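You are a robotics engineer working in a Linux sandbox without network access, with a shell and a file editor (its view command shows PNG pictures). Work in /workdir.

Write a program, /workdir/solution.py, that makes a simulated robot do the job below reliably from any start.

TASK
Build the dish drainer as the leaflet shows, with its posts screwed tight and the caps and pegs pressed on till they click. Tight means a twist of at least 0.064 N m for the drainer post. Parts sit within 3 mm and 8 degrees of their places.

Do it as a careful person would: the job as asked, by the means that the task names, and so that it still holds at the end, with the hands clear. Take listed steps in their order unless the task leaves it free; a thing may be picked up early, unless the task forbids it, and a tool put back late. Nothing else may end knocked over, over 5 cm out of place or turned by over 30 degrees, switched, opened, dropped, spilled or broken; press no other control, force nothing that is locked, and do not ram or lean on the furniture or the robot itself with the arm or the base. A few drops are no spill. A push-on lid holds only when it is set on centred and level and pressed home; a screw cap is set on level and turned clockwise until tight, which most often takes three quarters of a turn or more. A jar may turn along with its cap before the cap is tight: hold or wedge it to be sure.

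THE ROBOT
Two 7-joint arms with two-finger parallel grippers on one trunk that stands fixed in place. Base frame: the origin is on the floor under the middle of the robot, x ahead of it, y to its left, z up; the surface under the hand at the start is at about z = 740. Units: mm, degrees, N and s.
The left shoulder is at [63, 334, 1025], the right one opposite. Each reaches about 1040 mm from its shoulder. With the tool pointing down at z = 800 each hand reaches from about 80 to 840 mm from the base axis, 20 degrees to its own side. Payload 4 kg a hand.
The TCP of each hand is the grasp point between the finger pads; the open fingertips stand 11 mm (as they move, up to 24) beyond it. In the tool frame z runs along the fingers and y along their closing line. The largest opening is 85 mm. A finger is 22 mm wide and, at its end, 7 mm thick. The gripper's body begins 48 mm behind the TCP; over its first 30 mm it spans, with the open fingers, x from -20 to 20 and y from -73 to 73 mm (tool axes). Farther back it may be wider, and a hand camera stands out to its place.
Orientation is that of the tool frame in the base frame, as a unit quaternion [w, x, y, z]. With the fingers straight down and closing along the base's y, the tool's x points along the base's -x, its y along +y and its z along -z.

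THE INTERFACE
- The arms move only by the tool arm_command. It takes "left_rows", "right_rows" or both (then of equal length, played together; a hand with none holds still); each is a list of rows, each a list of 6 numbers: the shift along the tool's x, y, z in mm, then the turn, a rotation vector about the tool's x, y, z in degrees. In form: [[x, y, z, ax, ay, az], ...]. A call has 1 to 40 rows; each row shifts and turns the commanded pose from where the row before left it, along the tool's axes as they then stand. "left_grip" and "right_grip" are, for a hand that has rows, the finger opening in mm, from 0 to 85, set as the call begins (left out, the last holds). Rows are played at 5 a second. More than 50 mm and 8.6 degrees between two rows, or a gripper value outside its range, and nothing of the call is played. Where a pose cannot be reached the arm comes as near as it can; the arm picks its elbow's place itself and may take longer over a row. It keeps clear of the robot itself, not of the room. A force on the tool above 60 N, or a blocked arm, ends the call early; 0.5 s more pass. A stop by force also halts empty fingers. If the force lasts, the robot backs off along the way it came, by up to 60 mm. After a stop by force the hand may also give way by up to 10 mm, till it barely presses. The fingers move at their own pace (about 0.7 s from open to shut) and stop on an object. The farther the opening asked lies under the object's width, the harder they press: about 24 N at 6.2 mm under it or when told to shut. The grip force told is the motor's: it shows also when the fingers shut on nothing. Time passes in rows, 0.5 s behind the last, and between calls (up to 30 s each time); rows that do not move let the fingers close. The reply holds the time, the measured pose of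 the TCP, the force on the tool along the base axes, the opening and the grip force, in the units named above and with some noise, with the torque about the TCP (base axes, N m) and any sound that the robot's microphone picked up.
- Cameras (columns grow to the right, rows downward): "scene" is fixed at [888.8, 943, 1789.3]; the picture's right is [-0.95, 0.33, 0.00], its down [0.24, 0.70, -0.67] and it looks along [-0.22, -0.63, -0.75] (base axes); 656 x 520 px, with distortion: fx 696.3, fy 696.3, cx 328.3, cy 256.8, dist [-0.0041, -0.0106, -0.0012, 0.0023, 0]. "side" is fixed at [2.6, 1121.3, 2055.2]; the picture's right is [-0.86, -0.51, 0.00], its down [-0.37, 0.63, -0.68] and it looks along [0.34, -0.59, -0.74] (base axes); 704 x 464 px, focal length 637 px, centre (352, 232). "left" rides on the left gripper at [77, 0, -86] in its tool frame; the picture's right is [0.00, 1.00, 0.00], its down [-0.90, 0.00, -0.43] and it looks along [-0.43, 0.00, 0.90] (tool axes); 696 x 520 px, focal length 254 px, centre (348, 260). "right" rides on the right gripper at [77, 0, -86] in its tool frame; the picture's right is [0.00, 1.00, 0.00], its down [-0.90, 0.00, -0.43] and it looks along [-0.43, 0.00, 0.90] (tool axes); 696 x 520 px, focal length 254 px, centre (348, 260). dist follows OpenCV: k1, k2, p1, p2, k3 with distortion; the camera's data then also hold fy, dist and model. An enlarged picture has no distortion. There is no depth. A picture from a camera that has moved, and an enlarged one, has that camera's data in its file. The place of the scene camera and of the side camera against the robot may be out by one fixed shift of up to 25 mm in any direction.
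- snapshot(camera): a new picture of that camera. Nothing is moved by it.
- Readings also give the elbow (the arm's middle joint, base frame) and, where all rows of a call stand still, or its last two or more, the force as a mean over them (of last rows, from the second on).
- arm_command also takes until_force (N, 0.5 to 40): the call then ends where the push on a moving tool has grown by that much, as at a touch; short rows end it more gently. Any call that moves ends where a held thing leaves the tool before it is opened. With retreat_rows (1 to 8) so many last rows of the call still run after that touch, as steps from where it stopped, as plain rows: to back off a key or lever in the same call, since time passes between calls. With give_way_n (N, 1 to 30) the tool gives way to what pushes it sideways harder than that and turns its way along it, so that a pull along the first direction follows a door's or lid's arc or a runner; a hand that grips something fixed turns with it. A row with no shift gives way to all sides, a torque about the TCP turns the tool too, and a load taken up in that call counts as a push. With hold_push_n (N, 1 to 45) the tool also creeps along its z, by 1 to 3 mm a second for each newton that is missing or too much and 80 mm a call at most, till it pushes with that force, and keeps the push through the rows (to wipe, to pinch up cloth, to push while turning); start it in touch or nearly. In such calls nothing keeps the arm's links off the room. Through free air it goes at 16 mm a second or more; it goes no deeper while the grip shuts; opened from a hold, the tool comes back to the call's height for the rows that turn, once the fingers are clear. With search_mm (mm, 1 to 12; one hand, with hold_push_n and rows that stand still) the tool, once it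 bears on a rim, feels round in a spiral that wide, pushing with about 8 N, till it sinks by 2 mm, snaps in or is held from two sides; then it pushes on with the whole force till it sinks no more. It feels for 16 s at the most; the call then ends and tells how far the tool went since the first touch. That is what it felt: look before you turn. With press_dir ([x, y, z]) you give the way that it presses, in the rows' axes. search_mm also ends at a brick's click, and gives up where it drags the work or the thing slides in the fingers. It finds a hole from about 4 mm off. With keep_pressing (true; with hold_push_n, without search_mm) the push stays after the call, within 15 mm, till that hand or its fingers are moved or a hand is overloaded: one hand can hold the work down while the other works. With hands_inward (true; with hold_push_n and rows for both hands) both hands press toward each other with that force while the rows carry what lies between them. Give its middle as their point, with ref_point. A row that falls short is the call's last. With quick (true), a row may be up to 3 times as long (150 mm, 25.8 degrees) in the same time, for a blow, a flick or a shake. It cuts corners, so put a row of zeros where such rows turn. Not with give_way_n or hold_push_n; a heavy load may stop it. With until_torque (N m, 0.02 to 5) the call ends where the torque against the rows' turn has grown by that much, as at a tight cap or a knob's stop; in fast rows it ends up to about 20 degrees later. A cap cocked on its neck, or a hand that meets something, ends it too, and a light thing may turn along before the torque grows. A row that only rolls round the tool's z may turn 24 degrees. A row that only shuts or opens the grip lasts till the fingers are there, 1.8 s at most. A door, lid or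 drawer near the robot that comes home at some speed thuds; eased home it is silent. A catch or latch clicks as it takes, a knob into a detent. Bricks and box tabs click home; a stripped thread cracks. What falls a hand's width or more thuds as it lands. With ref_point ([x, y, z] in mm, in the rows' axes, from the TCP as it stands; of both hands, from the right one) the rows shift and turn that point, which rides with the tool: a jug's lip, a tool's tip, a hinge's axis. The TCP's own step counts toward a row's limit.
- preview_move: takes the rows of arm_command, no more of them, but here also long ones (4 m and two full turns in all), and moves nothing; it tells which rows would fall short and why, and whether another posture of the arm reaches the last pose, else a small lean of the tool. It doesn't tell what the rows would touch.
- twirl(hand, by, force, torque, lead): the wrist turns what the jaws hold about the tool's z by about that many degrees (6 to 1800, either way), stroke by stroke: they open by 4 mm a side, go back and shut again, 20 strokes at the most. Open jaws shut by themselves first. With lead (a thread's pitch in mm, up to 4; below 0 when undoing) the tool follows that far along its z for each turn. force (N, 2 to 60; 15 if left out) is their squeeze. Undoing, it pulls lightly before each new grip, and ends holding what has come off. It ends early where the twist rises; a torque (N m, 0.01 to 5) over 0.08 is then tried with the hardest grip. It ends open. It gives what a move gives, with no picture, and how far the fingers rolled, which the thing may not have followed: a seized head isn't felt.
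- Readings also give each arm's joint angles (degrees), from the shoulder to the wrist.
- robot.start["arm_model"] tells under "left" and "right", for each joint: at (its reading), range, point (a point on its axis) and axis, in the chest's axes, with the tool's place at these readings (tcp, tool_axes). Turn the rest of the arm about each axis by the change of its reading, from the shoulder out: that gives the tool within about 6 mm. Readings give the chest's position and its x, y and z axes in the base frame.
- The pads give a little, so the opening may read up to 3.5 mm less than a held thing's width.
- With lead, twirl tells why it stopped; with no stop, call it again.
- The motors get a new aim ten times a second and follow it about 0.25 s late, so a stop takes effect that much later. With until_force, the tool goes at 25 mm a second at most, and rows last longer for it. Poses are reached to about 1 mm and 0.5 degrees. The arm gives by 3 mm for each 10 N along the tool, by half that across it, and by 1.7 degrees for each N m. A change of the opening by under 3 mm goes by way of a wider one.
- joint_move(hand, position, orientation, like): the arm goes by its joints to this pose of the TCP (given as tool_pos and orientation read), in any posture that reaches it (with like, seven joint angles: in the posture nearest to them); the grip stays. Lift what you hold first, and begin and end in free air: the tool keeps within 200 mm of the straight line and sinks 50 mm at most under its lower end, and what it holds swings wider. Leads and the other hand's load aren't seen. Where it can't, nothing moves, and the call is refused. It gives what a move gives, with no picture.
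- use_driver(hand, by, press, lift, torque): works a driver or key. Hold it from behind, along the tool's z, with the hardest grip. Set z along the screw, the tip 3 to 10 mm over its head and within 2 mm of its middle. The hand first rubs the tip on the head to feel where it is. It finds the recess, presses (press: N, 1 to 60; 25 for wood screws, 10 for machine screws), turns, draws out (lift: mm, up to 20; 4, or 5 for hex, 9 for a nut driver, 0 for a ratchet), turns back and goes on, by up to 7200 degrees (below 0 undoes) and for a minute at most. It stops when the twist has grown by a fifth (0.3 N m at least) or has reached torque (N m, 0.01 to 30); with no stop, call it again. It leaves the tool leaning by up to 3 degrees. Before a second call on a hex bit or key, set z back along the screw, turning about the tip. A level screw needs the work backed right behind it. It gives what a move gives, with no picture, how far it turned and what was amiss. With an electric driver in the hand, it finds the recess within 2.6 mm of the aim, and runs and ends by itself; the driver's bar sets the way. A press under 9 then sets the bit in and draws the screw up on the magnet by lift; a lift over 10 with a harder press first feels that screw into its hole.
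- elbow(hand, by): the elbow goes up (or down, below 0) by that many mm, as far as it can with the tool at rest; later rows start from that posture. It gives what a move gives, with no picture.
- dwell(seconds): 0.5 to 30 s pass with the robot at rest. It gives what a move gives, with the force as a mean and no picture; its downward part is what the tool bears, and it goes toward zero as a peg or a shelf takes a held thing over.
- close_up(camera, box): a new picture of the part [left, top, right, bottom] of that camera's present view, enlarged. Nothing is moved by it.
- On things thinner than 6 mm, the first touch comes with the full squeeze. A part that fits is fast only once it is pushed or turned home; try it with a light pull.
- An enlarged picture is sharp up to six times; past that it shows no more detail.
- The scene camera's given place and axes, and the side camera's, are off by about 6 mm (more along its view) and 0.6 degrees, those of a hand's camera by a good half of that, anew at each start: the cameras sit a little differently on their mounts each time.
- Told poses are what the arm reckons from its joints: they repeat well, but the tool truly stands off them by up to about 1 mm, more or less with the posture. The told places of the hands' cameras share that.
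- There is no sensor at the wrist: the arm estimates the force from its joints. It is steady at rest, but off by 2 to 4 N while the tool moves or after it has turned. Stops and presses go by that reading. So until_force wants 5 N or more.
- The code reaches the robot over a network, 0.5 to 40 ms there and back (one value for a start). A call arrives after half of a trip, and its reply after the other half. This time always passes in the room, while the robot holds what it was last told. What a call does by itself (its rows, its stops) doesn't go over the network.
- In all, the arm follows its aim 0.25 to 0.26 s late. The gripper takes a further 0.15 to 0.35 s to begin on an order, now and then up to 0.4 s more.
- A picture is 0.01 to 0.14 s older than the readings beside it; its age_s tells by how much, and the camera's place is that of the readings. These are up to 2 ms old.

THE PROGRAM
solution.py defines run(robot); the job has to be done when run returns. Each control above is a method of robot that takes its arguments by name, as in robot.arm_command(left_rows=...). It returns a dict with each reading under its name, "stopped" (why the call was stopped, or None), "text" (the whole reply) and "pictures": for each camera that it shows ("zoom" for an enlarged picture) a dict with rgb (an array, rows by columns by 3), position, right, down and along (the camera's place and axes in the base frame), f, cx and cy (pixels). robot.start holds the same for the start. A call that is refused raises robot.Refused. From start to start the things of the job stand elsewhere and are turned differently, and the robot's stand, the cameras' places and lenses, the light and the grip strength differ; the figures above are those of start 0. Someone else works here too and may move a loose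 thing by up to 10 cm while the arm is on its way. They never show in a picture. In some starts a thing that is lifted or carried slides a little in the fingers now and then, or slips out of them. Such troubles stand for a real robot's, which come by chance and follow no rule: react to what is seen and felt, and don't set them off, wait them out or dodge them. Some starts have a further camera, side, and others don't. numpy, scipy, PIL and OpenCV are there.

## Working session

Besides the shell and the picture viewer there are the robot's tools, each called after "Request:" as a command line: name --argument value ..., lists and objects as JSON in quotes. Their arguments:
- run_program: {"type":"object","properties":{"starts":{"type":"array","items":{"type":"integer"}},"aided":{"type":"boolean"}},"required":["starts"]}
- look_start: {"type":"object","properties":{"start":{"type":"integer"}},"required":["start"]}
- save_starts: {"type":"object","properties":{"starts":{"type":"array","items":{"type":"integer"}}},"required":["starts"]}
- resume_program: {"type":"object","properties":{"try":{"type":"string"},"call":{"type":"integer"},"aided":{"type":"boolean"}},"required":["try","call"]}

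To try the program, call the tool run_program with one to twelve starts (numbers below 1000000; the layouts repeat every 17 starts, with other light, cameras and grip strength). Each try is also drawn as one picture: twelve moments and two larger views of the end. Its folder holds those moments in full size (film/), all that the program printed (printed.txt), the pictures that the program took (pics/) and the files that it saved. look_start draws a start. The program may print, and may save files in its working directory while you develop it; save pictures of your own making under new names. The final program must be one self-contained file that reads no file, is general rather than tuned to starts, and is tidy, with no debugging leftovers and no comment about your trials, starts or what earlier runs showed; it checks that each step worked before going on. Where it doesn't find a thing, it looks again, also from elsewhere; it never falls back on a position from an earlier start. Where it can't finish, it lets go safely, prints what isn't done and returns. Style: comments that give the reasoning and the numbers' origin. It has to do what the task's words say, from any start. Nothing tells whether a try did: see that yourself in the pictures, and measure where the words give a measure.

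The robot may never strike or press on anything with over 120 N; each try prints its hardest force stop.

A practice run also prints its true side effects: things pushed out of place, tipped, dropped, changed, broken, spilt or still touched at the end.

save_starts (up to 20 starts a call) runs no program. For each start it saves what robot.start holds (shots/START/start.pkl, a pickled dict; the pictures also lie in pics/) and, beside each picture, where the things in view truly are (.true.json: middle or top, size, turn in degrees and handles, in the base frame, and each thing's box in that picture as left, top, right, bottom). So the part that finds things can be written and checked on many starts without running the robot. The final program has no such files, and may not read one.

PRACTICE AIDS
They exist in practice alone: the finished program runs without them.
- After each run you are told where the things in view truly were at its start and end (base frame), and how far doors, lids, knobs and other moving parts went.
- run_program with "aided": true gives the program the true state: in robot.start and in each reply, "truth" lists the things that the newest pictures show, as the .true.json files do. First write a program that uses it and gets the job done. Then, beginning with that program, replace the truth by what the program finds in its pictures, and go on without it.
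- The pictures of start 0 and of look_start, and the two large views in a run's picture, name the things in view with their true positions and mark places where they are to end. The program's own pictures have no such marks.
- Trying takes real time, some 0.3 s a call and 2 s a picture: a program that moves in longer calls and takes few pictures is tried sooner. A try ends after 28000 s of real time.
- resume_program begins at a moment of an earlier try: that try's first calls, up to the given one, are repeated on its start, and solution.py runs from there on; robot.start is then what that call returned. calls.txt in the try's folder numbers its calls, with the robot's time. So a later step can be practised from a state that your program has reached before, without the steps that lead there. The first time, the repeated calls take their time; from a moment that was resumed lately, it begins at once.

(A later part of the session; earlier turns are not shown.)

View /workdir/runs/017_start9/film.png

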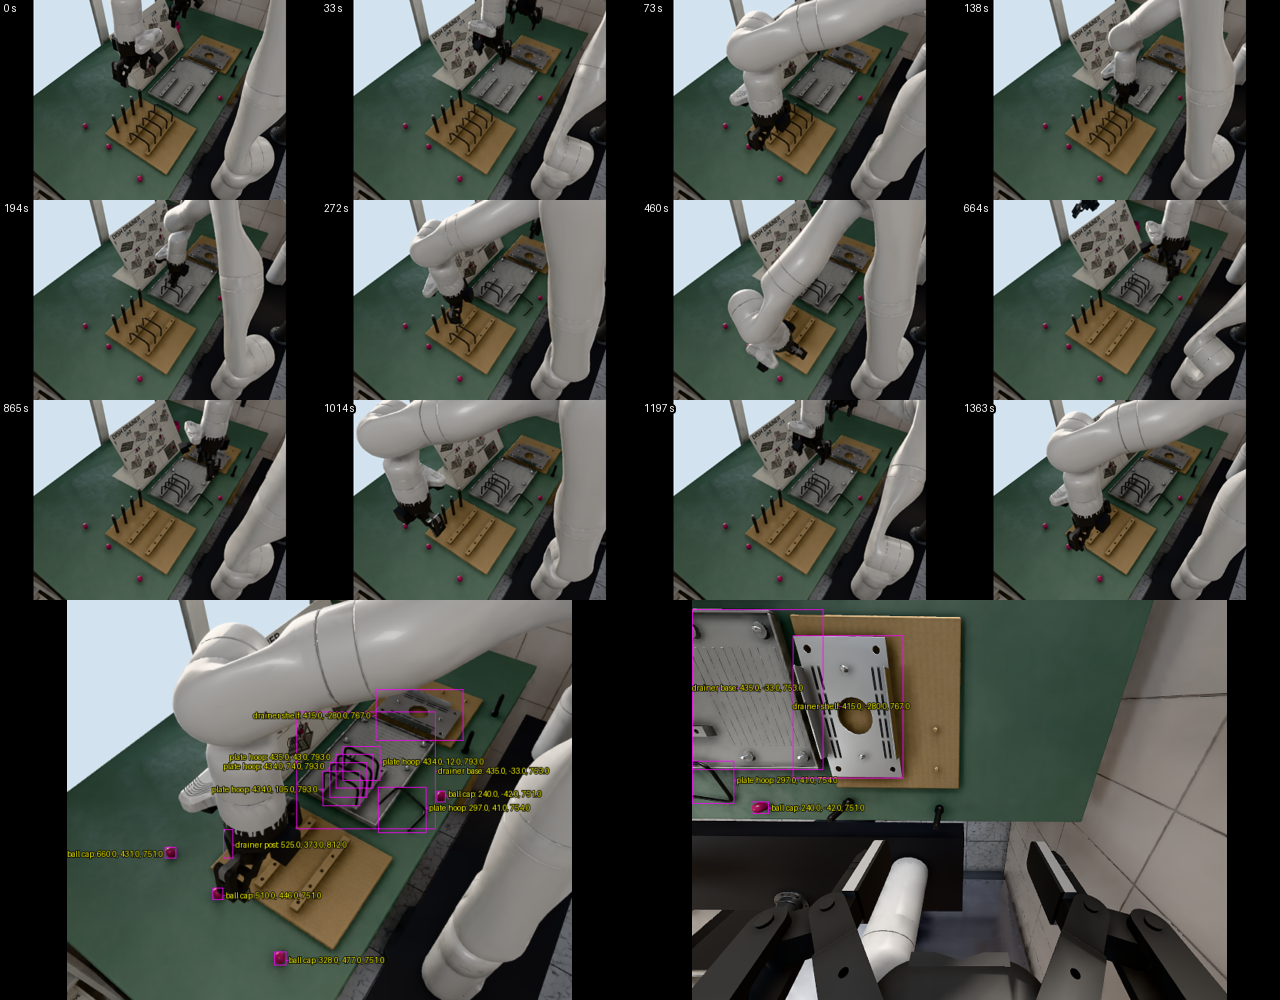

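```bash
cd /workdir && python3 dev/lg.py 017_start9 160 313 | cut -c1-250 | head -70
```

```text
160 l set_fingers/take 1 {'left_grip': 0.0} [406.2 289.6 835.8] y180 t[-0. 0.] F [-0.3, 0.1, 1.6] w 5.5 35.2
161 l take/take 5 [406.1 289.6 860.4] y180 t[-0. 0.] F [1.1, 1.4, -0.3] w 5.5 35.6
165 DROP hoop at [293.7 111.6 824.5]
167 PRINT Setback: injected drop.
167 ==== install hoop 2 real 411
168 l set_fingers/let_go 1 {'left_grip': 20.0} [336.7 28.4 879.6] y-180 t[-0. 0.] F [0.6, 1.0, 0.0] w 20.0 0.1
178  find hoop True [172, 175, 178] 8s a0.42 n88 c[443.5 84.9 761.7] lean 84 | a0.50 n52 c[468.4 197.5 791.2] lean 22 | a0.40 n54 c[417.8 -180.8 779.7] lean 16
184  fit#53 examine hoop [181, 184] a0.50 n145 c [445.8 82.1 758.8] lean 90.2 d [2.3 -2.8 -2.8] [-6.3 -2.9 1. ]
184  find hoop True [181, 184] 5s a0.58 n157 c[442. 82.9 753.6] lean 90
184  > examine False hoop c[443.5 84.9 761.7] lean 84 yaw 179
190  fit#54 examine hoop [187, 190] a0.15 n34 c [460.1 195. 792.6] lean 19.3 d [-8.3 -2.5 1.3] [-0.3 -6.1 1.6]
190  find hoop True [187, 190] 3s a0.44 n74 c[444.7 82.8 765.8] lean 100
190  > examine False hoop c[468.4 197.5 791.2] lean 22 yaw 85
196  fit#55 examine hoop [193, 196] a0.15 n46 c [413.3 -179.8 774.8] lean 14.3 d [-4.4 1. -4.9] [2. -0.2 0. ]
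196  find hoop True [193, 196] 4s a0.56 n113 c[427.4 -227.1 803.2] lean 30
196  > examine False hoop c[417.8 -180.8 779.7] lean 16 yaw -180
200 l mind_elbow/travel elbow [429.6 473.5 1030.7] y90 t[0. 0.] F [-0.7, 0.6, 0.2] w 84.8 0.0 !! left hand out of reach, approached as far as the arm can: row 1
223  find hoop True [202, 205, 210, 215] 17s a0.46 n59 c[421.5 -203.7 793.6] lean 9 | a0.43 n56 c[403.7 -203.7 789. ] lean 12
229  fit#56 examine hoop [226, 229] a0.24 n61 c [425.5 -204.6 792.7] lean 7.5 d [4. -0.9 -0.8] [1.2 -0.1 -1. ]
229  find hoop True [226, 229] 4s a0.40 n127 c[422.8 -195.1 903.8] lean 38
229  > examine False hoop c[421.5 -203.7 793.6] lean 9 yaw 1
235  fit#57 examine hoop [232, 235] a0.24 n65 c [398.2 -205.6 797.2] lean 13.7 d [-5.4 -2. 8.2] [1. 2.4 -0.3]
235  find hoop True [232, 235] 4s a0.52 n148 c[453.6 -203.1 787.7] lean 14
235  > examine False hoop c[403.7 -203.7 789. ] lean 12 yaw 1
263  find hoop True [242, 245, 248, 251] 19s a0.47 n113 c[433.6 83.2 740.9] lean 93 | a0.65 n42 c[418.1 -229.3 801.4] lean 38 | a0.44 n57 c[443.7 -211. 778.2] lean 38
269  fit#58 examine hoop [266, 269] a0.29 n73 c [430.1 80.9 734.8] lean 92.1 d [-3.4 -2.3 -6.1] [0.5 1.3 -1.7]
269  find hoop True [266, 269] 5s a0.42 n72 c[465.9 57. 776.6] lean 11
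269  > examine False hoop c[433.6 83.2 740.9] lean 93 yaw -179
275  fit#59 examine hoop [272, 275] a0.43 n119 c [421.3 -226.7 796.8] lean 36.7 d [3.2 2.7 -4.7] [-1.4 -0.9 -0.7]
275  find hoop True [272, 275] 5s a0.51 n133 c[425. -217. 783.9] lean 36
275  > examine False hoop c[418.1 -229.3 801.4] lean 38 yaw 3
281  fit#60 examine hoop [278, 281] a0.49 n141 c [442.1 -212.8 779.6] lean 38.0 d [-1.6 -1.8 1.4] [-0.3 -0.5 -0.2]
281  find hoop True [278, 281] 4s a0.50 n138 c[435.3 -212.7 779.6] lean 38
281  > examine False hoop c[443.7 -211. 778.2] lean 38 yaw 0
287  fit#61 examine hoop [284, 287] a0.95 n257 c [405.2 331.7 787.3] lean 0.7 d [0.3 0.2 -0. ] [0.9 0.7 -0. ]
287  > examine True hoop c[405.2 331.7 787.3] lean 0 yaw -0
287  > sits install False [290.9 -5.4 0. ]
287  > plan ('left', (4.8), True, '[405.2 331.7 835.1] y180 t[0. 0.]', '[0. 0. 88.5] [-180. 0. 0.]', 20) 0s
290  fit#62 take hoop [290] a0.96 n147 c [405.3 331.7 787.4] lean 0.1 d [0.1 0. 0.1] [-0.1 -0. 0. ]
291 l lower/take 7 [404.6 331.6 835.1] y-180 t[-0. 0.] F [1.0, 0.0, -0.6] w 26.5 0.1
292 l set_fingers/take 1 {'left_grip': 0.0} [404.5 331.5 835.1] y-180 t[0. -0.] F [2.0, -0.3, 0.0] w 5.5 35.2
293 l take/take 5 [405. 331.3 859.4] y-180 t[0. -0.] F [0.2, 1.0, -1.0] w 5.5 36.0
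301  fit#65 look_at_held hoop [300, 301] a0.93 n132 c [433.2 41.8 833.5] lean 0.9 d [-0.2 0.5 -0. ] [0.1 -0.8 -0.2]
303 l lower/insert 10 [433.3 42.7 839.4] y-180 t[-0. -1.] F [-0.6, -0.2, 2.8] w 5.5 35.4
304 l press/insert 10 {'hold_push_n': 12} [434.1 41.3 838.8] y-180 t[-0. -1.] F [-3.5, -0.5, 12.7] w 5.5 36.2
307  fit#68 look_at_held hoop [306, 307] a0.92 n133 c [434.9 41.6 791. ] lean 1.3 d [-0.5 -1.2 0.1] [1.6 -0.5 0. ]
307  > sits insert True [0.7 -1.4 1.3]
308 l set_fingers/let_go 1 {'left_grip': 20.0} [433.8 41.3 838.8] y-180 t[-0. -1.] F [-1.6, -0.6, 0.5] w 20.0 0.0
313  fit#71 confirm hoop [312, 313] a0.91 n208 c [434.8 42.1 792. ] lean 0.2 d [0.5 0.4 -0.7] [0.2 -0. -0.1]
313  > sits confirm True [0.8 -0.7 0.2]
313 ==== install hoop 3 real 752
```

```bash
cd /workdir && python3 dev/lg.py 017_start9 588 600 a; echo; python3 dev/lg.py 017_start2 593 605 a;echo; python3 dev/lg.py 017_start2 712 728 a
```

```text
588 r travel/travel 3 [848.5 -672. 917.3] y150 t[-18. -32.] F [1.3, 3.6, 7.3] w 85.2 0.0 j7 10 ey -394 j1 -9
590 r travel/travel 5 {'right_grip': 85.0} [840.6 -706.1 921.7] y91 t[-1. -35.] F [2.1, 12.6, 7.7] w 85.2 0.0 j7 -44 ey -501 j1 -24
591 r travel/travel elbow [840.7 -706.5 921.2] y91 t[-1. -35.] F [1.0, 13.1, 7.4] w 85.2 0.0 j7 -46 ey -508 j1 -26 !! right hand out of reach, approached as far as the arm can: row 1
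592 r travel/travel 1 {'right_grip': 85.0} [840.5 -706.2 921.4] y91 t[-1. -36.] F [6.4, 22.5, 10.9] w 85.2 0.0 j7 -44 ey -506 j1 -26
593 r travel/travel elbow [840.6 -706.7 920.6] y91 t[-2. -35.] F [6.6, 23.1, 10.0] w 85.2 0.1 j7 -48 ey -524 j1 -29 !! right hand out of reach, approached as far as the arm can: row 1
594 r travel/travel 1 {'right_grip': 85.0} [841.8 -708.3 922.1] y90 t[-3. -36.] F [0.6, 5.4, 3.2] w 85.2 0.1 j7 -49 ey -519 j1 -28 !! stops so far: 1 | stop1: the arm was blocked (hand on something outside)
594 PRINT Setback: the right hand stop1: the arm was blocked (hand on something outside).
594 ==== install hoop 4 real 1447
595 r travel/travel 5 {'right_grip': 85.0} [862.3 -615. 906.1] y166 t[-8. -35.] F [0.7, 3.4, 6.5] w 85.2 0.0 j7 8 ey -480 j1 -23 !! stops so far: 1
596 r travel/travel 3 [864. -617.5 906.9] y165 t[-9. -35.] F [-0.2, 3.5, 6.4] w 85.2 0.2 j7 7 ey -475 j1 -22 !! stops so far: 1
598 r travel/travel 3 {'right_grip': 85.0} [796.5 -727. 883. ] y-178 t[1. -36.] F [-1.0, 9.4, 4.2] w 82.0 0.7 j7 42 ey -588 j1 -42 !! stops so far: 2, the hardest at 60 N | stop3: the force on the tool passed its limit at 60 N (th
598 PRINT Setback: the right hand stop3: the force on the tool passed its limit at 60 N (the readings are from after the stop).
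598 ==== install hoop 4 real 1453
599 r travel/travel 2 {'right_grip': 85.0} [861.2 -623.8 907.9] y165 t[-9. -35.] F [-0.1, 2.3, 5.2] w 85.2 0.0 j7 18 ey -442 j1 -17 !! stops so far: 2, the hardest at 60 N
600 r travel/travel 3 [865.8 -613.2 904.3] y165 t[-9. -35.] F [0.5, 3.9, 5.2] w 85.2 0.0 j7 18 ey -437 j1 -16 !! stops so far: 2, the hardest at 60 N

593 r travel/travel 4 {'right_grip': 85.0} [296. -234.5 1043.3] y-135 t[-0. -0.] F [-1.8, -0.7, -0.6] w 85.2 0.1 j7 18 ey -372 j1 47
594 r travel/travel 3 [295.9 -234.4 1044.2] y-135 t[0. 0.] F [-0.2, 2.4, -1.7] w 85.2 0.0 j7 20 ey -372 j1 46
595  find hoop True [574, 577, 580, 583] 20s a0.46 n62 c[624.7 -628.4 912.9] lean 2
596 r travel/travel 6 {'right_grip': 85.0} [549.8 -609.3 1073.4] y165 t[-0. 0.] F [-0.2, 0.0, -1.6] w 85.2 0.0 j7 32 ey -385 j1 -10
597 r travel/travel 3 [550.7 -607.6 1073.7] y165 t[-0. -0.] F [-2.0, 0.9, -0.5] w 85.2 0.1 j7 32 ey -384 j1 -10
599 r travel/travel 3 {'right_grip': 85.0} [574.9 -630.7 1054.9] y153 t[-1. -9.] F [-1.4, 2.0, -1.6] w 85.2 0.1 j7 25 ey -384 j1 -10 !! stops so far: 1, the hardest at 71 N | stop3: the force on the tool passed its limit at 71 N (
599 PRINT Setback: the right hand stop3: the force on the tool passed its limit at 71 N (the readings are from after the stop).
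599 ==== install hoop 4 real 1432
600 r travel/travel 1 {'right_grip': 85.0} [549. -610.2 1032. ] y165 t[2. -0.] F [-1.0, -0.2, -1.3] w 85.2 0.1 j7 34 ey -385 j1 -10 !! stops so far: 1, the hardest at 71 N
601 r travel/travel 3 [550.1 -607.3 1033.9] y165 t[0. 0.] F [-1.0, 0.5, -1.0] w 85.2 0.0 j7 34 ey -378 j1 -8 !! stops so far: 1, the hardest at 71 N
603 r travel/travel 4 {'right_grip': 85.0} [533. -627.9 1013.7] y153 t[1. -3.] F [-0.5, -0.1, -1.6] w 85.2 0.1 j7 28 ey -379 j1 -9 !! stops so far: 2, the hardest at 71 N | stop3: the force on the tool passed its limit at 60 N (th
603 PRINT Setback: the right hand stop3: the force on the tool passed its limit at 60 N (the readings are from after the stop).
603 ==== install hoop 4 real 1437
604 l travel/travel 2 {'left_grip': 85.0} [360.8 352. 1037.2] y113 t[-0. 0.] F [-1.0, 0.1, 0.1] w 85.2 0.1 j7 72 ey 336 j1 32 !! stops so far: 2, the hardest at 71 N
605 l travel/travel 2 {'left_grip': 85.0} [430.3 474.1 1030.3] y90 t[-0. 0.] F [-1.7, 0.1, 0.9] w 85.2 0.1 j7 118 ey 337 j1 -0 !! stops so far: 2, the hardest at 71 N

712  find hoop True [684, 691, 699, 704] 19s a0.86 n72 c[888.5 -618.6 793.3] lean 7 | a0.85 n68 c[871.2 -610.3 807.5] lean 0 | a0.86 n63 c[913.8 -631. 781.7] lean 2
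713 r travel/travel 5 {'right_grip': 85.0} [657.1 -369.7 964.4] y120 t[-9. -15.] F [-2.6, 0.4, -1.8] w 85.2 0.1 j7 -17 ey -112 j1 39 !! stops so far: 2, the hardest at 71 N
714 r travel/travel 5 {'right_grip': 85.0} [882.8 -613.1 926.4] y150 t[-18. -31.] F [-3.0, 1.4, -1.4] w 85.2 0.2 j7 5 ey -348 j1 -1 !! stops so far: 2, the hardest at 71 N
715 r travel/travel 3 [881.6 -615.3 925. ] y150 t[-18. -31.] F [0.0, 1.6, -1.5] w 85.2 0.0 j7 5 ey -349 j1 -1 !! stops so far: 2, the hardest at 71 N
717 r travel/travel 4 {'right_grip': 85.0} [830.5 -595.7 924.7] y112 t[5. -32.] F [-0.1, 0.6, 0.3] w 85.2 0.1 j7 -19 ey -402 j1 -9 !! stops so far: 3, the hardest at 71 N | stop4: the arm was blocked (hand on something outside)
717 PRINT Setback: the right hand stop4: the arm was blocked (hand on something outside).
717 ==== install hoop 4 real 1734
718 r travel/travel 1 {'right_grip': 85.0} [847.5 -553.5 959.5] y104 t[10. -35.] F [0.2, -1.2, -1.4] w 85.2 0.1 j7 -29 ey -392 j1 -8 !! stops so far: 3, the hardest at 71 N
719 r travel/travel 3 [850. -548.3 961.4] y105 t[10. -35.] F [0.7, 0.0, 1.1] w 85.2 0.1 j7 -29 ey -386 j1 -7 !! stops so far: 3, the hardest at 71 N
721 r travel/travel 2 {'right_grip': 85.0} [766. -542.5 907.9] y90 t[0. -18.] F [-0.1, 0.8, -1.4] w 85.2 0.0 j7 -44 ey -323 j1 2 !! stops so far: 3, the hardest at 71 N
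722 r travel/travel 3 [765.9 -541.5 906.4] y90 t[-0. -18.] F [0.9, 1.1, 0.0] w 85.2 0.1 j7 -45 ey -322 j1 3 !! stops so far: 3, the hardest at 71 N
723  fit#97 examine hoop [720, 723] a0.03 n9 c [890.8 -617.2 793.8] lean 5.8 d [2.3 1.4 0.5] [-0.7 -1.3 8.9]
723  find hoop True [720, 723] 3s a0.65 n163 c[947.3 -669.3 798.4] lean 5
723  > examine True hoop c[947.3 -669.3 798.4] lean 5 yaw -13
723  > sits install False [896.8 5.9 4.9]
723  > plan ('right', (10.0), 'RESCUE', '[894.7 -657.3 821.4] y167 t[-10. -44.]', '[-55.7 0. 59. ] [163.1 -0. 76.1]', 20) 0s
724 r travel/travel 3 {'right_grip': 26.0} [833.8 -601. 885.5] y128 t[-5. -31.] F [-1.7, 1.1, 0.1] w 26.4 0.0 j7 -6 ey -390 j1 -8 !! stops so far: 3, the hardest at 71 N
725 r travel/travel 3 {'right_grip': 26.0} [896.1 -647.7 880.2] y167 t[-11. -44.] F [-5.4, 10.1, -1.8] w 26.4 0.6 j7 29 ey -465 j1 -20 !! stops so far: 3, the hardest at 71 N
726 r travel/travel 3 [897.1 -648.4 880.6] y166 t[-11. -45.] F [-5.6, 18.8, -1.3] w 25.9 0.1 j7 29 ey -465 j1 -20 !! stops so far: 3, the hardest at 71 N
727  fit#98 take hoop [727] a0.33 n38 c [949.6 -665.7 798.4] lean 4.9 d [2.3 3.6 -0. ] [-0.1 0. -0.7]
727 PRINT Setback: the hoop is not where it was.
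728 l travel/travel 2 [402.4 234.1 1026.8] y-120 t[-0. -0.] F [0.4, 0.1, 0.7] w 85.2 0.2 j7 -106 ey 461 j1 132 !! stops so far: 3, the hardest at 71 N
```

```bash
cd /workdir && grep -h "joint_move" runs/017*/log.txt | cut -c1-220; for r in 017_start8 017_start5; do echo "=== $r"; grep -E 'PRINT|DROP|====' runs/$r/log.txt | cut -c1-110 | awk '!(/====/ && last ~ /PRINT/){print} {last=$0}'; done
```

```text
 120  173.8 PRINT Setback: joint_move was refused: it found no way there; nothing moved.
 319  448.4 r unwind/move joint_move  [ 349.7 -451.7 1020.9] y180 t[-0.  0.] F [-1.0, 0.0, -3.4] w 85.2 0.1 j7 22 ey -345 j1 102 
 330  473.8 r unwind/move joint_move  [ 350.5 -451.4 1020.2] y180 t[-0.  0.] F [0.1, 0.1, -0.7] w 85.2 0.1 j7 23 ey -341 j1 -14 
 364  525.3 r unwind/move joint_move  [ 349.1 -450.4 1019.6] y180 t[-0.  0.] F [-1.5, -0.5, -2.2] w 85.2 0.1 j7 22 ey -344 j1 -26 
 430  633.1 r unwind/move joint_move  [ 350.7 -450.8 1020.4] y-180 t[-0.  1.] F [-0.6, -0.9, -0.6] w 85.2 0.1 j7 22 ey -344 j1 108 
 439  649.2 r unwind/move joint_move  [ 349.6 -449.7 1021.4] y180 t[-0.  0.] F [-1.6, -1.5, -1.5] w 85.2 0.0 j7 23 ey -339 j1 106 
 445  661.6 r unwind/move joint_move  [ 350.6 -450.  1019.2] y-180 t[-0.  0.] F [-1.1, 0.3, 0.2] w 85.2 0.0 j7 22 ey -344 j1 101 
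 493  753.0 r unwind/move joint_move  [ 350.1 -450.9 1019.5] y180 t[-0.  0.] F [0.9, -0.4, -2.7] w 85.2 0.0 j7 21 ey -350 j1 -38 
 520  816.6 l unwind/move joint_move  [ 350.4  450.8 1020.2] y180 t[ 0. -0.] F [0.8, 0.6, -0.4] w 85.2 0.2 j7 24 ey 341 j1 104 
 526  830.5 l unwind/move joint_move  [ 349.7  449.5 1020.3] y-180 t[0. 0.] F [-0.9, -0.8, 0.4] w 85.2 0.1 j7 23 ey 341 j1 -16 
 639 1028.3 r unwind/move joint_move  [ 350.5 -449.6 1020.8] y180 t[ 0. -0.] F [0.9, -1.0, -0.8] w 85.2 0.1 j7 23 ey -344 j1 -27 !! stops so far: 2, the hardest at 71 N
 688 1115.5 l unwind/move joint_move  [ 350.3  450.5 1020. ] y180 t[0. 0.] F [-0.4, 1.2, -0.7] w 85.2 0.1 j7 22 ey 346 j1 102 !! stops so far: 2, the hardest at 71 N
 694 1129.1 l unwind/move joint_move  [ 349.8  450.1 1019.6] y-180 t[ 0. -0.] F [0.1, 1.5, -0.9] w 85.2 0.1 j7 23 ey 343 j1 98 !! stops so far: 2, the hardest at 71 N
 734 1205.8 l unwind/move joint_move  [ 350.7  449.7 1020.4] y-180 t[ 0. -0.] F [0.4, 1.3, 0.3] w 85.2 0.1 j7 21 ey 348 j1 -35 !! stops so far: 3, the hardest at 71 N
 691 1014.0 r unwind/move joint_move  [ 350.  -450.1 1020.1] y180 t[0. 0.] F [1.3, -0.1, 0.5] w 85.1 0.1 j7 22 ey -344 j1 -23 
1482 2198.1 l unwind/move joint_move  [ 350.   448.9 1020.1] y180 t[-0.  0.] F [0.0, -1.0, 0.1] w 85.2 0.1 j7 23 ey 341 j1 106 !! stops so far: 2
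1490 2217.0 l unwind/move joint_move  [ 349.7  450.3 1021. ] y180 t[0. 0.] F [-0.1, -1.4, -0.5] w 85.2 0.1 j7 22 ey 343 j1 98 !! stops so far: 2
1498 2234.4 l unwind/move joint_move  [ 351.   449.6 1020.3] y-180 t[ 0. -0.] F [-0.5, -0.7, -1.5] w 85.2 0.1 j7 23 ey 339 j1 -10 !! stops so far: 2
1597 2365.3 l unwind/move joint_move  [ 349.4  450.  1019.7] y-180 t[-0.  0.] F [0.8, -0.8, 0.5] w 85.2 0.0 j7 23 ey 343 j1 -21 !! stops so far: 2
1631 2415.9 r unwind/move joint_move  [ 350.3 -449.3 1020.5] y180 t[0. 0.] F [1.4, -0.2, 1.0] w 85.2 0.1 j7 23 ey -339 j1 -10 !! stops so far: 2
1650 2449.3 l unwind/move joint_move  [ 350.9  449.3 1019.8] y-180 t[0. 0.] F [0.0, -0.5, 0.3] w 85.2 0.1 j7 22 ey 343 j1 104 !! stops so far: 2
 421  638.3 r unwind/move joint_move  [ 349.8 -448.6 1020.9] y-180 t[-0. -0.] F [-0.1, 2.1, 5.0] w 85.2 0.1 j7 22 ey -341 j1 98 
 427  655.9 r unwind/move joint_move  [ 349.6 -449.5 1020.6] y-180 t[0. 0.] F [0.5, 3.7, 5.1] w 85.2 0.1 j7 23 ey -343 j1 -20 
 449  698.2 l unwind/move joint_move  [ 350.1  450.  1021. ] y-180 t[ 0. -0.] F [1.1, 1.2, -0.4] w 85.2 0.1 j7 22 ey 344 j1 95 
 458  715.1 l unwind/move joint_move  [ 349.9  450.5 1020.1] y180 t[-0.  0.] F [2.3, 0.8, -1.4] w 85.2 0.1 j7 24 ey 342 j1 108 
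 464  729.0 l unwind/move joint_move  [ 350.3  450.4 1020.6] y180 t[ 0. -1.] F [0.4, 1.3, -0.8] w 85.2 0.1 j7 24 ey 339 j1 97 
 508  811.6 l unwind/move joint_move  [ 351.1  450.4 1020. ] y-180 t[-0. -0.] F [1.5, 0.3, -1.4] w 85.2 0.1 j7 23 ey 343 j1 -20 
 537  873.5 r unwind/move joint_move  [ 349.7 -449.6 1020.9] y-180 t[-0.  0.] F [0.1, 2.7, 5.9] w 85.2 0.2 j7 23 ey -342 j1 100 
 543  886.9 r unwind/move joint_move  [ 350.2 -449.3 1020.9] y-180 t[-0.  0.] F [-0.4, 3.9, 6.1] w 85.2 0.0 j7 22 ey -347 j1 -32 
 789 1318.6 r unwind/move joint_move  [ 349.7 -450.8 1019.9] y180 t[-0. -0.] F [-1.1, 2.9, 7.4] w 85.2 0.0 j7 23 ey -341 j1 100 !! stops so far: 2, the hardest at 60 N
 795 1332.7 r unwind/move joint_move  [ 350.5 -451.1 1019.8] y-180 t[ 0. -0.] F [-1.5, 2.6, 7.4] w 85.2 0.1 j7 23 ey -343 j1 -21 !! stops so far: 2, the hardest at 60 N
=== 017_start8
  86  109.2 ==== install hoop 0 real 259
 101  156.2 DROP hoop at [499.5 218.4 831.8]
 103  158.5 PRINT Setback: injected drop.
 178  257.2 ==== install hoop 1 real 458
 212  291.1 ==== install hoop 2 real 513
 245  324.8 ==== install hoop 3 real 568
 278  358.9 ==== install hoop 4 real 624
 293  378.5 DROP hoop at [417.5 181.9 831.5]
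 295  380.9 PRINT Setback: injected drop.
 424  603.7 PRINT Setback: the hoop does not enter its seat.
 525  792.1 PRINT Setback: the hoop does not enter its seat.
 619  937.0 PRINT Setback: the right hand stopped in row 3 (right hand): the arm was blocked (arm near the rob
 673 1005.5 PRINT Setback: the right hand stopped in row 1 (right hand): the held thing left the tool; the com
 752 1110.6 ==== install post 5 real 1757
 821 1232.2 ==== install post 6 real 1949
 886 1343.6 ==== install post 7 real 2158
 950 1455.6 ==== install post 8 real 2356
 965 1473.6 DROP post at [456.6 345.2 872.2]
 967 1476.2 PRINT Setback: injected drop.
1083 1642.4 PRINT Setback: the post did not stay as it was set down.
1191 1790.0 PRINT Setback: the post did not stay as it was set down.
1237 1850.6 PRINT Setback: the right hand stopped in row 9 (right hand): the held thing left the tool; the com
1325 1992.9 ==== install shelf 9 real 3286
1341 2010.8 DROP shelf at [430.3 -70.9 803.6]
1343 2013.2 PRINT Setback: injected drop.
1394 2075.6 ==== install cap 10 real 3427
1425 2118.2 ==== install cap 11 real 3489
1454 2154.7 ==== install cap 12 real 3540
1471 2179.6 DROP cap at [298.5  51.1 925.6]
1473 2182.1 PRINT Setback: injected drop.
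1530 2272.1 ==== install cap 13 real 3728
1559 2310.1 ==== install peg 14 real 3806
1577 2334.8 DROP peg at [325.3 -28.8 949.3]
1579 2337.5 PRINT Setback: injected drop.
1675 2480.1 PRINT Setback: the fingers can't get at the peg.
1687 2491.7 PRINT Setback: the fingers can't get at the peg.
1722 2541.1 ==== install peg 15 real 4174
1729 2548.7 PRINT Setback: the fingers can't get at the peg.
1742 2563.9 PRINT Setback: the fingers can't get at the peg.
1754 2576.7 PRINT Setback: the fingers can't get at the peg.
1766 2589.0 PRINT Setback: the fingers can't get at the peg.
1778 2600.8 PRINT Setback: the fingers can't get at the peg.
1790 2612.6 PRINT Setback: the fingers can't get at the peg.
1794 2620.1 PRINT Not done: peg 2, cup 1, making sure of the clicks.
1794 2620.1 PRINT end t 2620 real 4290 calls 1794
=== 017_start5
  73   93.1 ==== install hoop 0 real 207
 111  165.7 ==== install hoop 1 real 306
 148  205.0 ==== install hoop 2 real 372
 181  239.8 ==== install hoop 3 real 425
 216  278.9 ==== install hoop 4 real 488
 249  314.1 ==== install post 5 real 545
 263  331.7 DROP post at [415.9  -8.9 860.7]
 265  334.2 PRINT Setback: injected drop.
 349  467.1 ==== install post 6 real 783
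 364  487.9 DROP post at [511.4 -41.1 875.4]
 366  490.5 PRINT Setback: injected drop.
 449  644.8 ==== install post 7 real 1092
 513  757.9 ==== install post 8 real 1280
 530  780.2 DROP post at [538.7 235.7 867.3]
 532  782.9 PRINT Setback: injected drop.
 615  917.0 ==== install shelf 9 real 1528
 632  938.3 DROP shelf at [ 530.4 -286.4  868.7]
 634  940.8 PRINT Setback: injected drop.
 682  998.4 ==== install cap 10 real 1642
 721 1062.8 ==== install cap 11 real 1761
 752 1103.5 ==== install cap 12 real 1821
 784 1148.3 ==== install cap 13 real 1882
 800 1169.7 DROP cap at [311.  208.8 804.5]
 802 1172.4 PRINT Setback: injected drop.
 830 1204.8 PRINT Setback: the cap is not where it was.
 881 1271.0 ==== install peg 14 real 2057
 911 1314.0 ==== install peg 15 real 2143
 929 1337.3 DROP peg at [ 422.9 -597.2  825. ]
 931 1339.8 PRINT Setback: injected drop.
 976 1398.6 ==== install cup 16 real 2285
1013 1453.4 PRINT The dish drainer is built.
1013 1453.4 PRINT end t 1453 real 2374 calls 1013
```

View /workdir/runs/017_start8/film.png

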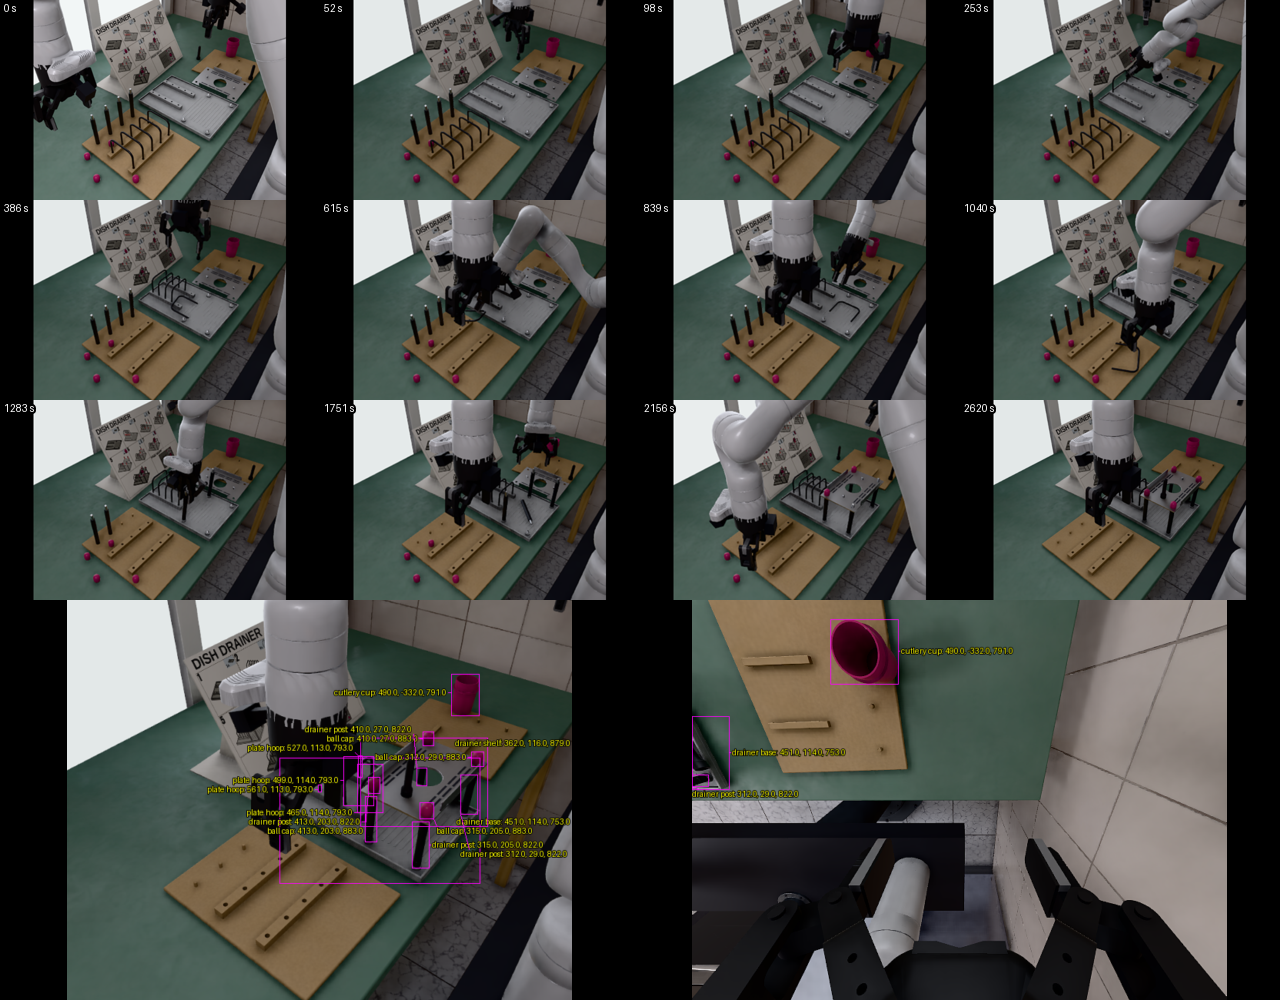

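```bash
cd /workdir && python3 dev/lg.py 017_start8 295 430 | cut -c1-215 | grep -v "^[0-9]* . set_fingers\|take/take" | head -75
```

```text
295 PRINT Setback: injected drop.
295 ==== install hoop 4 real 653
309  find hoop True [301, 304, 309] 12s a0.84 n231 c[452. 146.2 763.1] lean 79 | a0.57 n91 c[569.5 107. 755.4] lean 86 | a0.64 n69 c[602.2 122.8 773.4] lean 23
315  fit#81 examine hoop [312, 315] a0.90 n312 c [452.5 146.1 762.7] lean 79.2 d [0.5 -0.1 -0.5] [0.3 0.1 -0.1]
315  > examine True hoop c[452.5 146.1 762.7] lean 79 yaw 100
321  fit#82 examine hoop [318, 321] a0.91 n320 c [452.4 146.1 762.5] lean 79.6 d [-0.1 0. -0.1] [-0. 0.4 0. ]
321  > examine True hoop c[452.4 146.1 762.5] lean 80 yaw 100
321  > sits install False [60.7 3. 79.6]
321  > plan ('left', (15.7), '[380. 152.7 755. ] [90. 0. 0.]', '[467.1 102.9 786.1] y-170 t[2. -10.]', '[-45. 22. 52.] [69.3 -69.3 69.3]', 20) 1s
325  fit#83 take hoop [325] a0.89 n177 c [452.2 146. 762.6] lean 79.6 d [-0.3 -0.2 0.1] [-0. -0. 0.2]
327 l lower/take 6 [467.6 103.3 786.1] y-170 t[2. -10.] F [-0.2, -0.1, 0.5] w 26.0 0.1
334 l lower/put_down 9 [335.1 99.1 776.6] y90 t[-0. -0.] F [0.1, 0.3, 1.6] w 6.5 34.8
343  fit#84 examine hoop [340, 343] a0.91 n335 c [380. 109.6 754.9] lean 90.4 d [-0.3 -1.4 -0.3] [0.4 1.3 -1.2]
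343  fit#85 at_rest hoop [340, 343] a0.86 n320 c [379.9 109.6 755. ] lean 90.1 d [-0.1 -0. -0. ] [0.1 0.1 -0.1]
343  > examine True hoop c[379.9 109.6 755. ] lean 90 yaw -1
343  > plan ('right', (26.5), True, '[424.6 92. 778.1] y89 t[35. -1.]', '[45. 23.2 57.2] [94.2 -94.2 49. ]', 20) 0s
349  fit#86 take hoop [349] a0.82 n202 c [380.9 110. 755. ] lean 90.3 d [1. 0.3 -0.1] [0.2 -0.1 -0. ]
352 r lower/take 5 [425.5 91.7 778.2] y88 t[36. -1.] F [2.0, 2.3, 2.3] w 26.4 0.0
359 r travel/travel 5 [424.2 310.8 834.4] y17 t[26. -15.] F [1.2, 1.8, 0.8] w 6.0 34.0 !! right hand out of reach, approached as far as the arm can: row 5 (row 5: joint 7 at its end (1 is at the shoulder); short by 
360 r travel/travel 6 [424.4 310.1 834.2] y17 t[26. -15.] F [0.9, 1.8, 1.7] w 6.0 34.1 !! right hand out of reach, approached as far as the arm can: row 1 (row 1: joint 7 at its end (1 is at the shoulder); short by 
361 r travel/travel 10 [424.5 310.1 834.3] y17 t[26. -15.] F [0.9, 2.0, 2.0] w 6.0 34.1 !! right hand out of reach, approached as far as the arm can: row 1 (row 1: joint 7 at its end (1 is at the shoulder); short by
362 r travel/travel 15 [424. 310. 834.5] y16 t[26. -15.] F [1.8, 3.5, 1.9] w 6.0 34.3 !! right hand out of reach, approached as far as the arm can: row 1 (row 1: joint 7 at its end (1 is at the shoulder); short by 7
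363 r travel/travel 19 [422.1 309.7 834.5] y16 t[26. -15.] F [2.5, 2.2, 1.7] w 6.0 34.3 !! right hand out of reach, approached as far as the arm can: row 1 (row 1: joint 7 at its end (1 is at the shoulder); short by
364 r travel/travel 24 [423.3 309.4 835.1] y16 t[26. -15.] F [2.1, 2.6, 0.1] w 6.0 33.7 !! right hand out of reach, approached as far as the arm can: row 1 (row 1: joint 7 at its end (1 is at the shoulder); short by
365 r travel/travel elbow [423.2 309.3 834.6] y15 t[26. -15.] F [0.6, 1.4, 1.4] w 6.0 34.4 !! right hand out of reach, approached as far as the arm can: row 1
366 r travel/travel 12 [401.4 249.3 822.4] y49 t[21. -23.] F [1.7, 1.9, -0.1] w 6.0 34.1 !! right hand out of reach, approached as far as the arm can: row 6 (row 6: the arm would meet the robot's body; short by 10.0
373  fit#89 look_at_held hoop [372, 373] a0.89 n253 c [468.9 114.3 834.4] lean 0.4 d [0.3 -0.6 -0.3] [0.6 0.2 -0.1]
374 r settle/carry 3 [445.9 159.2 839.4] y179 t[-1. -55.] F [1.7, 3.2, -0.2] w 6.0 34.3 !! right hand out of reach, approached as far as the arm can: row 2 (row 2: the arm would meet the robot's body; short by 9.0 m
375 r settle/carry 2 [446. 158.8 838.9] y179 t[-1. -55.] F [1.5, 2.6, -0.4] w 6.0 34.2 !! right hand out of reach, approached as far as the arm can: row 1 (row 1: the arm would meet the robot's body; short by 9.0 mm
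376 r settle/carry 2 [446. 158.8 838.9] y179 t[-1. -55.] F [1.4, 3.0, 0.0] w 6.0 34.2 !! right hand out of reach, approached as far as the arm can: row 1 (row 1: the arm would meet the robot's body; short by 8.0 mm 
377 r lower/insert 13 [446. 158.9 838.9] y179 t[-1. -55.] F [-0.6, 1.2, -0.7] w 6.0 34.0
378 r press/insert 10 {'hold_push_n': 8, 'search_mm': 4} [445.8 158.8 836.9] y179 t[-1. -55.] F [-0.8, -0.3, -0.4] w 6.0 33.8 !! right hand out of reach, approached as far as the arm can: row 1, 2, 3, 4, 5, 6, 7, 8,
382  fit#92 look_at_held hoop [381, 382] a0.91 n257 c [468.8 113.9 833.4] lean 0.1 d [-0.1 -0.1 0.2] [0.1 0.1 0.2]
383 r settle/carry 3 [445.9 158.9 848.2] y179 t[-1. -55.] F [-0.3, 1.0, -0.3] w 6.0 33.8 !! right hand out of reach, approached as far as the arm can: row 1 (row 1: the arm would meet the robot's body; short by 8.0 
384 r settle/carry 3 [446. 158.8 848.1] y179 t[-1. -55.] F [0.1, 1.6, -0.6] w 6.0 34.6 !! right hand out of reach, approached as far as the arm can: row 1 (row 1: the arm would meet the robot's body; short by 9.0 mm
385 r settle/carry 3 [446. 158.9 848.2] y179 t[-1. -55.] F [0.4, 2.0, -0.5] w 6.0 33.8 !! right hand out of reach, approached as far as the arm can: row 1 (row 1: the arm would meet the robot's body; short by 9.0 mm
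386 r lower/insert 16 [445.9 158.7 843.4] y179 t[-1. -55.] F [-1.7, -1.9, -0.5] w 6.0 34.2
387 r press/insert 10 {'hold_push_n': 8, 'search_mm': 4} [446.1 158.5 837. ] y179 t[-1. -55.] F [-1.3, -2.7, -0.5] w 6.0 34.0 !! right hand out of reach, approached as far as the arm can: row 1, 3, 4, 5, 6, 7, 8, 9,
391  fit#95 look_at_held hoop [390, 391] a0.87 n248 c [468.6 113.9 833. ] lean 0.1 d [0. 0. -0.2] [-0.1 -0. 0. ]
392 r settle/carry 3 [446.1 158.8 839.4] y179 t[-1. -55.] F [-0.9, -0.9, -1.0] w 6.0 33.6 !! right hand out of reach, approached as far as the arm can: row 2 (row 2: the arm would meet the robot's body; short by 8.0
393 r settle/carry 2 [446.1 158.7 839.2] y179 t[-1. -55.] F [-1.1, -1.0, -1.4] w 6.0 33.9 !! right hand out of reach, approached as far as the arm can: row 1 (row 1: the arm would meet the robot's body; short by 9.0
394 r settle/carry 2 [446.1 158.7 839.3] y179 t[-1. -55.] F [-1.2, -1.4, -1.2] w 6.0 34.2 !! right hand out of reach, approached as far as the arm can: row 1 (row 1: the arm would meet the robot's body; short by 9.0
395 r lower/insert 13 [446.3 158.9 838.2] y179 t[-1. -55.] F [1.5, 0.5, -1.0] w 6.0 34.3
396 r press/insert 10 {'hold_push_n': 8, 'search_mm': 4} [446.2 158.9 836.3] y179 t[-1. -55.] F [1.1, -0.6, -1.5] w 6.0 34.1 !! right hand out of reach, approached as far as the arm can: row 1, 2, 3, 4, 5, 6, 7, 8, 
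400  fit#98 look_at_held hoop [399, 400] a0.90 n255 c [468.7 114.3 832.9] lean 0.2 d [-0.1 0.1 0.1] [0.1 0. 0.1]
401 r settle/carry 3 [446.1 159.1 847.1] y179 t[-1. -55.] F [-0.5, -2.1, 1.2] w 6.0 33.7 !! right hand out of reach, approached as far as the arm can: row 1 (row 1: the arm would meet the robot's body; short by 7.0 
402 r settle/carry 3 [446.2 159.1 847.4] y179 t[-1. -55.] F [-0.4, -2.6, 1.8] w 6.0 34.4 !! right hand out of reach, approached as far as the arm can: row 1 (row 1: the arm would meet the robot's body; short by 8.0 
403 r settle/carry 3 [446.2 159. 847.3] y179 t[-1. -55.] F [-0.9, -2.5, 2.2] w 6.0 33.9 !! right hand out of reach, approached as far as the arm can: row 1 (row 1: the arm would meet the robot's body; short by 8.0 m
404 r lower/insert 16 [446. 158.8 842.3] y179 t[-1. -55.] F [1.7, 1.5, -1.7] w 6.0 33.8
405 r press/insert 10 {'hold_push_n': 8, 'search_mm': 4} [446.5 158.9 834. ] y179 t[-1. -55.] F [0.9, 1.4, -2.3] w 6.0 34.0 !! right hand out of reach, approached as far as the arm can: row 1, 3, 4, 5, 6, 7, 8, 9, 1
409  fit#101 look_at_held hoop [408, 409] a0.88 n248 c [468.9 113.9 832.7] lean 0.3 d [-0.2 0.1 0.2] [0. 0. 0.]
410 r settle/carry 3 [446.6 158.8 837.9] y179 t[-1. -55.] F [2.0, 2.1, -1.8] w 6.0 34.3 !! right hand out of reach, approached as far as the arm can: row 2 (row 2: the arm would meet the robot's body; short by 7.0 m
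411 r settle/carry 2 [446.7 158.7 838. ] y179 t[-1. -55.] F [1.7, 1.3, -1.9] w 6.0 34.1 !! right hand out of reach, approached as far as the arm can: row 1 (row 1: the arm would meet the robot's body; short by 7.0 m
412 r settle/carry 2 [446.7 158.7 838. ] y179 t[-1. -55.] F [1.9, 1.2, -2.1] w 6.0 34.4 !! right hand out of reach, approached as far as the arm can: row 1 (row 1: the arm would meet the robot's body; short by 7.0 m
413 r lower/insert 12 [446.7 158.7 838. ] y179 t[-1. -55.] F [0.1, 0.3, 0.0] w 6.0 34.1
414 r press/insert 10 {'hold_push_n': 8, 'search_mm': 4} [446.5 158.8 837. ] y179 t[-1. -55.] F [-0.2, 0.3, 0.1] w 6.0 34.3 !! right hand out of reach, approached as far as the arm can: row 1, 2, 3, 4, 5, 6, 7, 8, 9
418  fit#104 look_at_held hoop [417, 418] a0.90 n252 c [468.8 113.7 833. ] lean 0.4 d [0.1 -0.1 -0.1] [0.1 0.1 0.1]
419 r settle/carry 3 [446.2 158.4 839.7] y179 t[-1. -55.] F [-1.7, 0.4, 0.7] w 6.0 34.6 !! right hand out of reach, approached as far as the arm can: row 2 (row 2: the arm would meet the robot's body; short by 10.0 
420 r settle/carry 2 [446. 158.7 840. ] y179 t[-1. -55.] F [-1.6, 0.5, 0.7] w 6.0 33.7 !! right hand out of reach, approached as far as the arm can: row 1 (row 1: the arm would meet the robot's body; short by 9.0 mm
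421 r settle/carry 2 [446. 158.7 840. ] y179 t[-1. -55.] F [-1.4, 0.6, 0.6] w 6.0 34.4 !! right hand out of reach, approached as far as the arm can: row 1 (row 1: the arm would meet the robot's body; short by 10.0 m
422 r lower/insert 13 [446. 158.6 840. ] y179 t[-1. -55.] F [0.2, -0.2, -0.9] w 6.0 33.8
423 r press/insert 10 {'hold_push_n': 8, 'search_mm': 4} [445.9 158.8 832.8] y179 t[-1. -54.] F [0.3, -1.5, -0.8] w 6.0 33.9 !! right hand out of reach, approached as far as the arm can: row 3, 4, 5, 6, 7, 8, 9, 10 
424 PRINT Setback: the hoop does not enter its seat.
424 ==== install hoop 4 real 999
```

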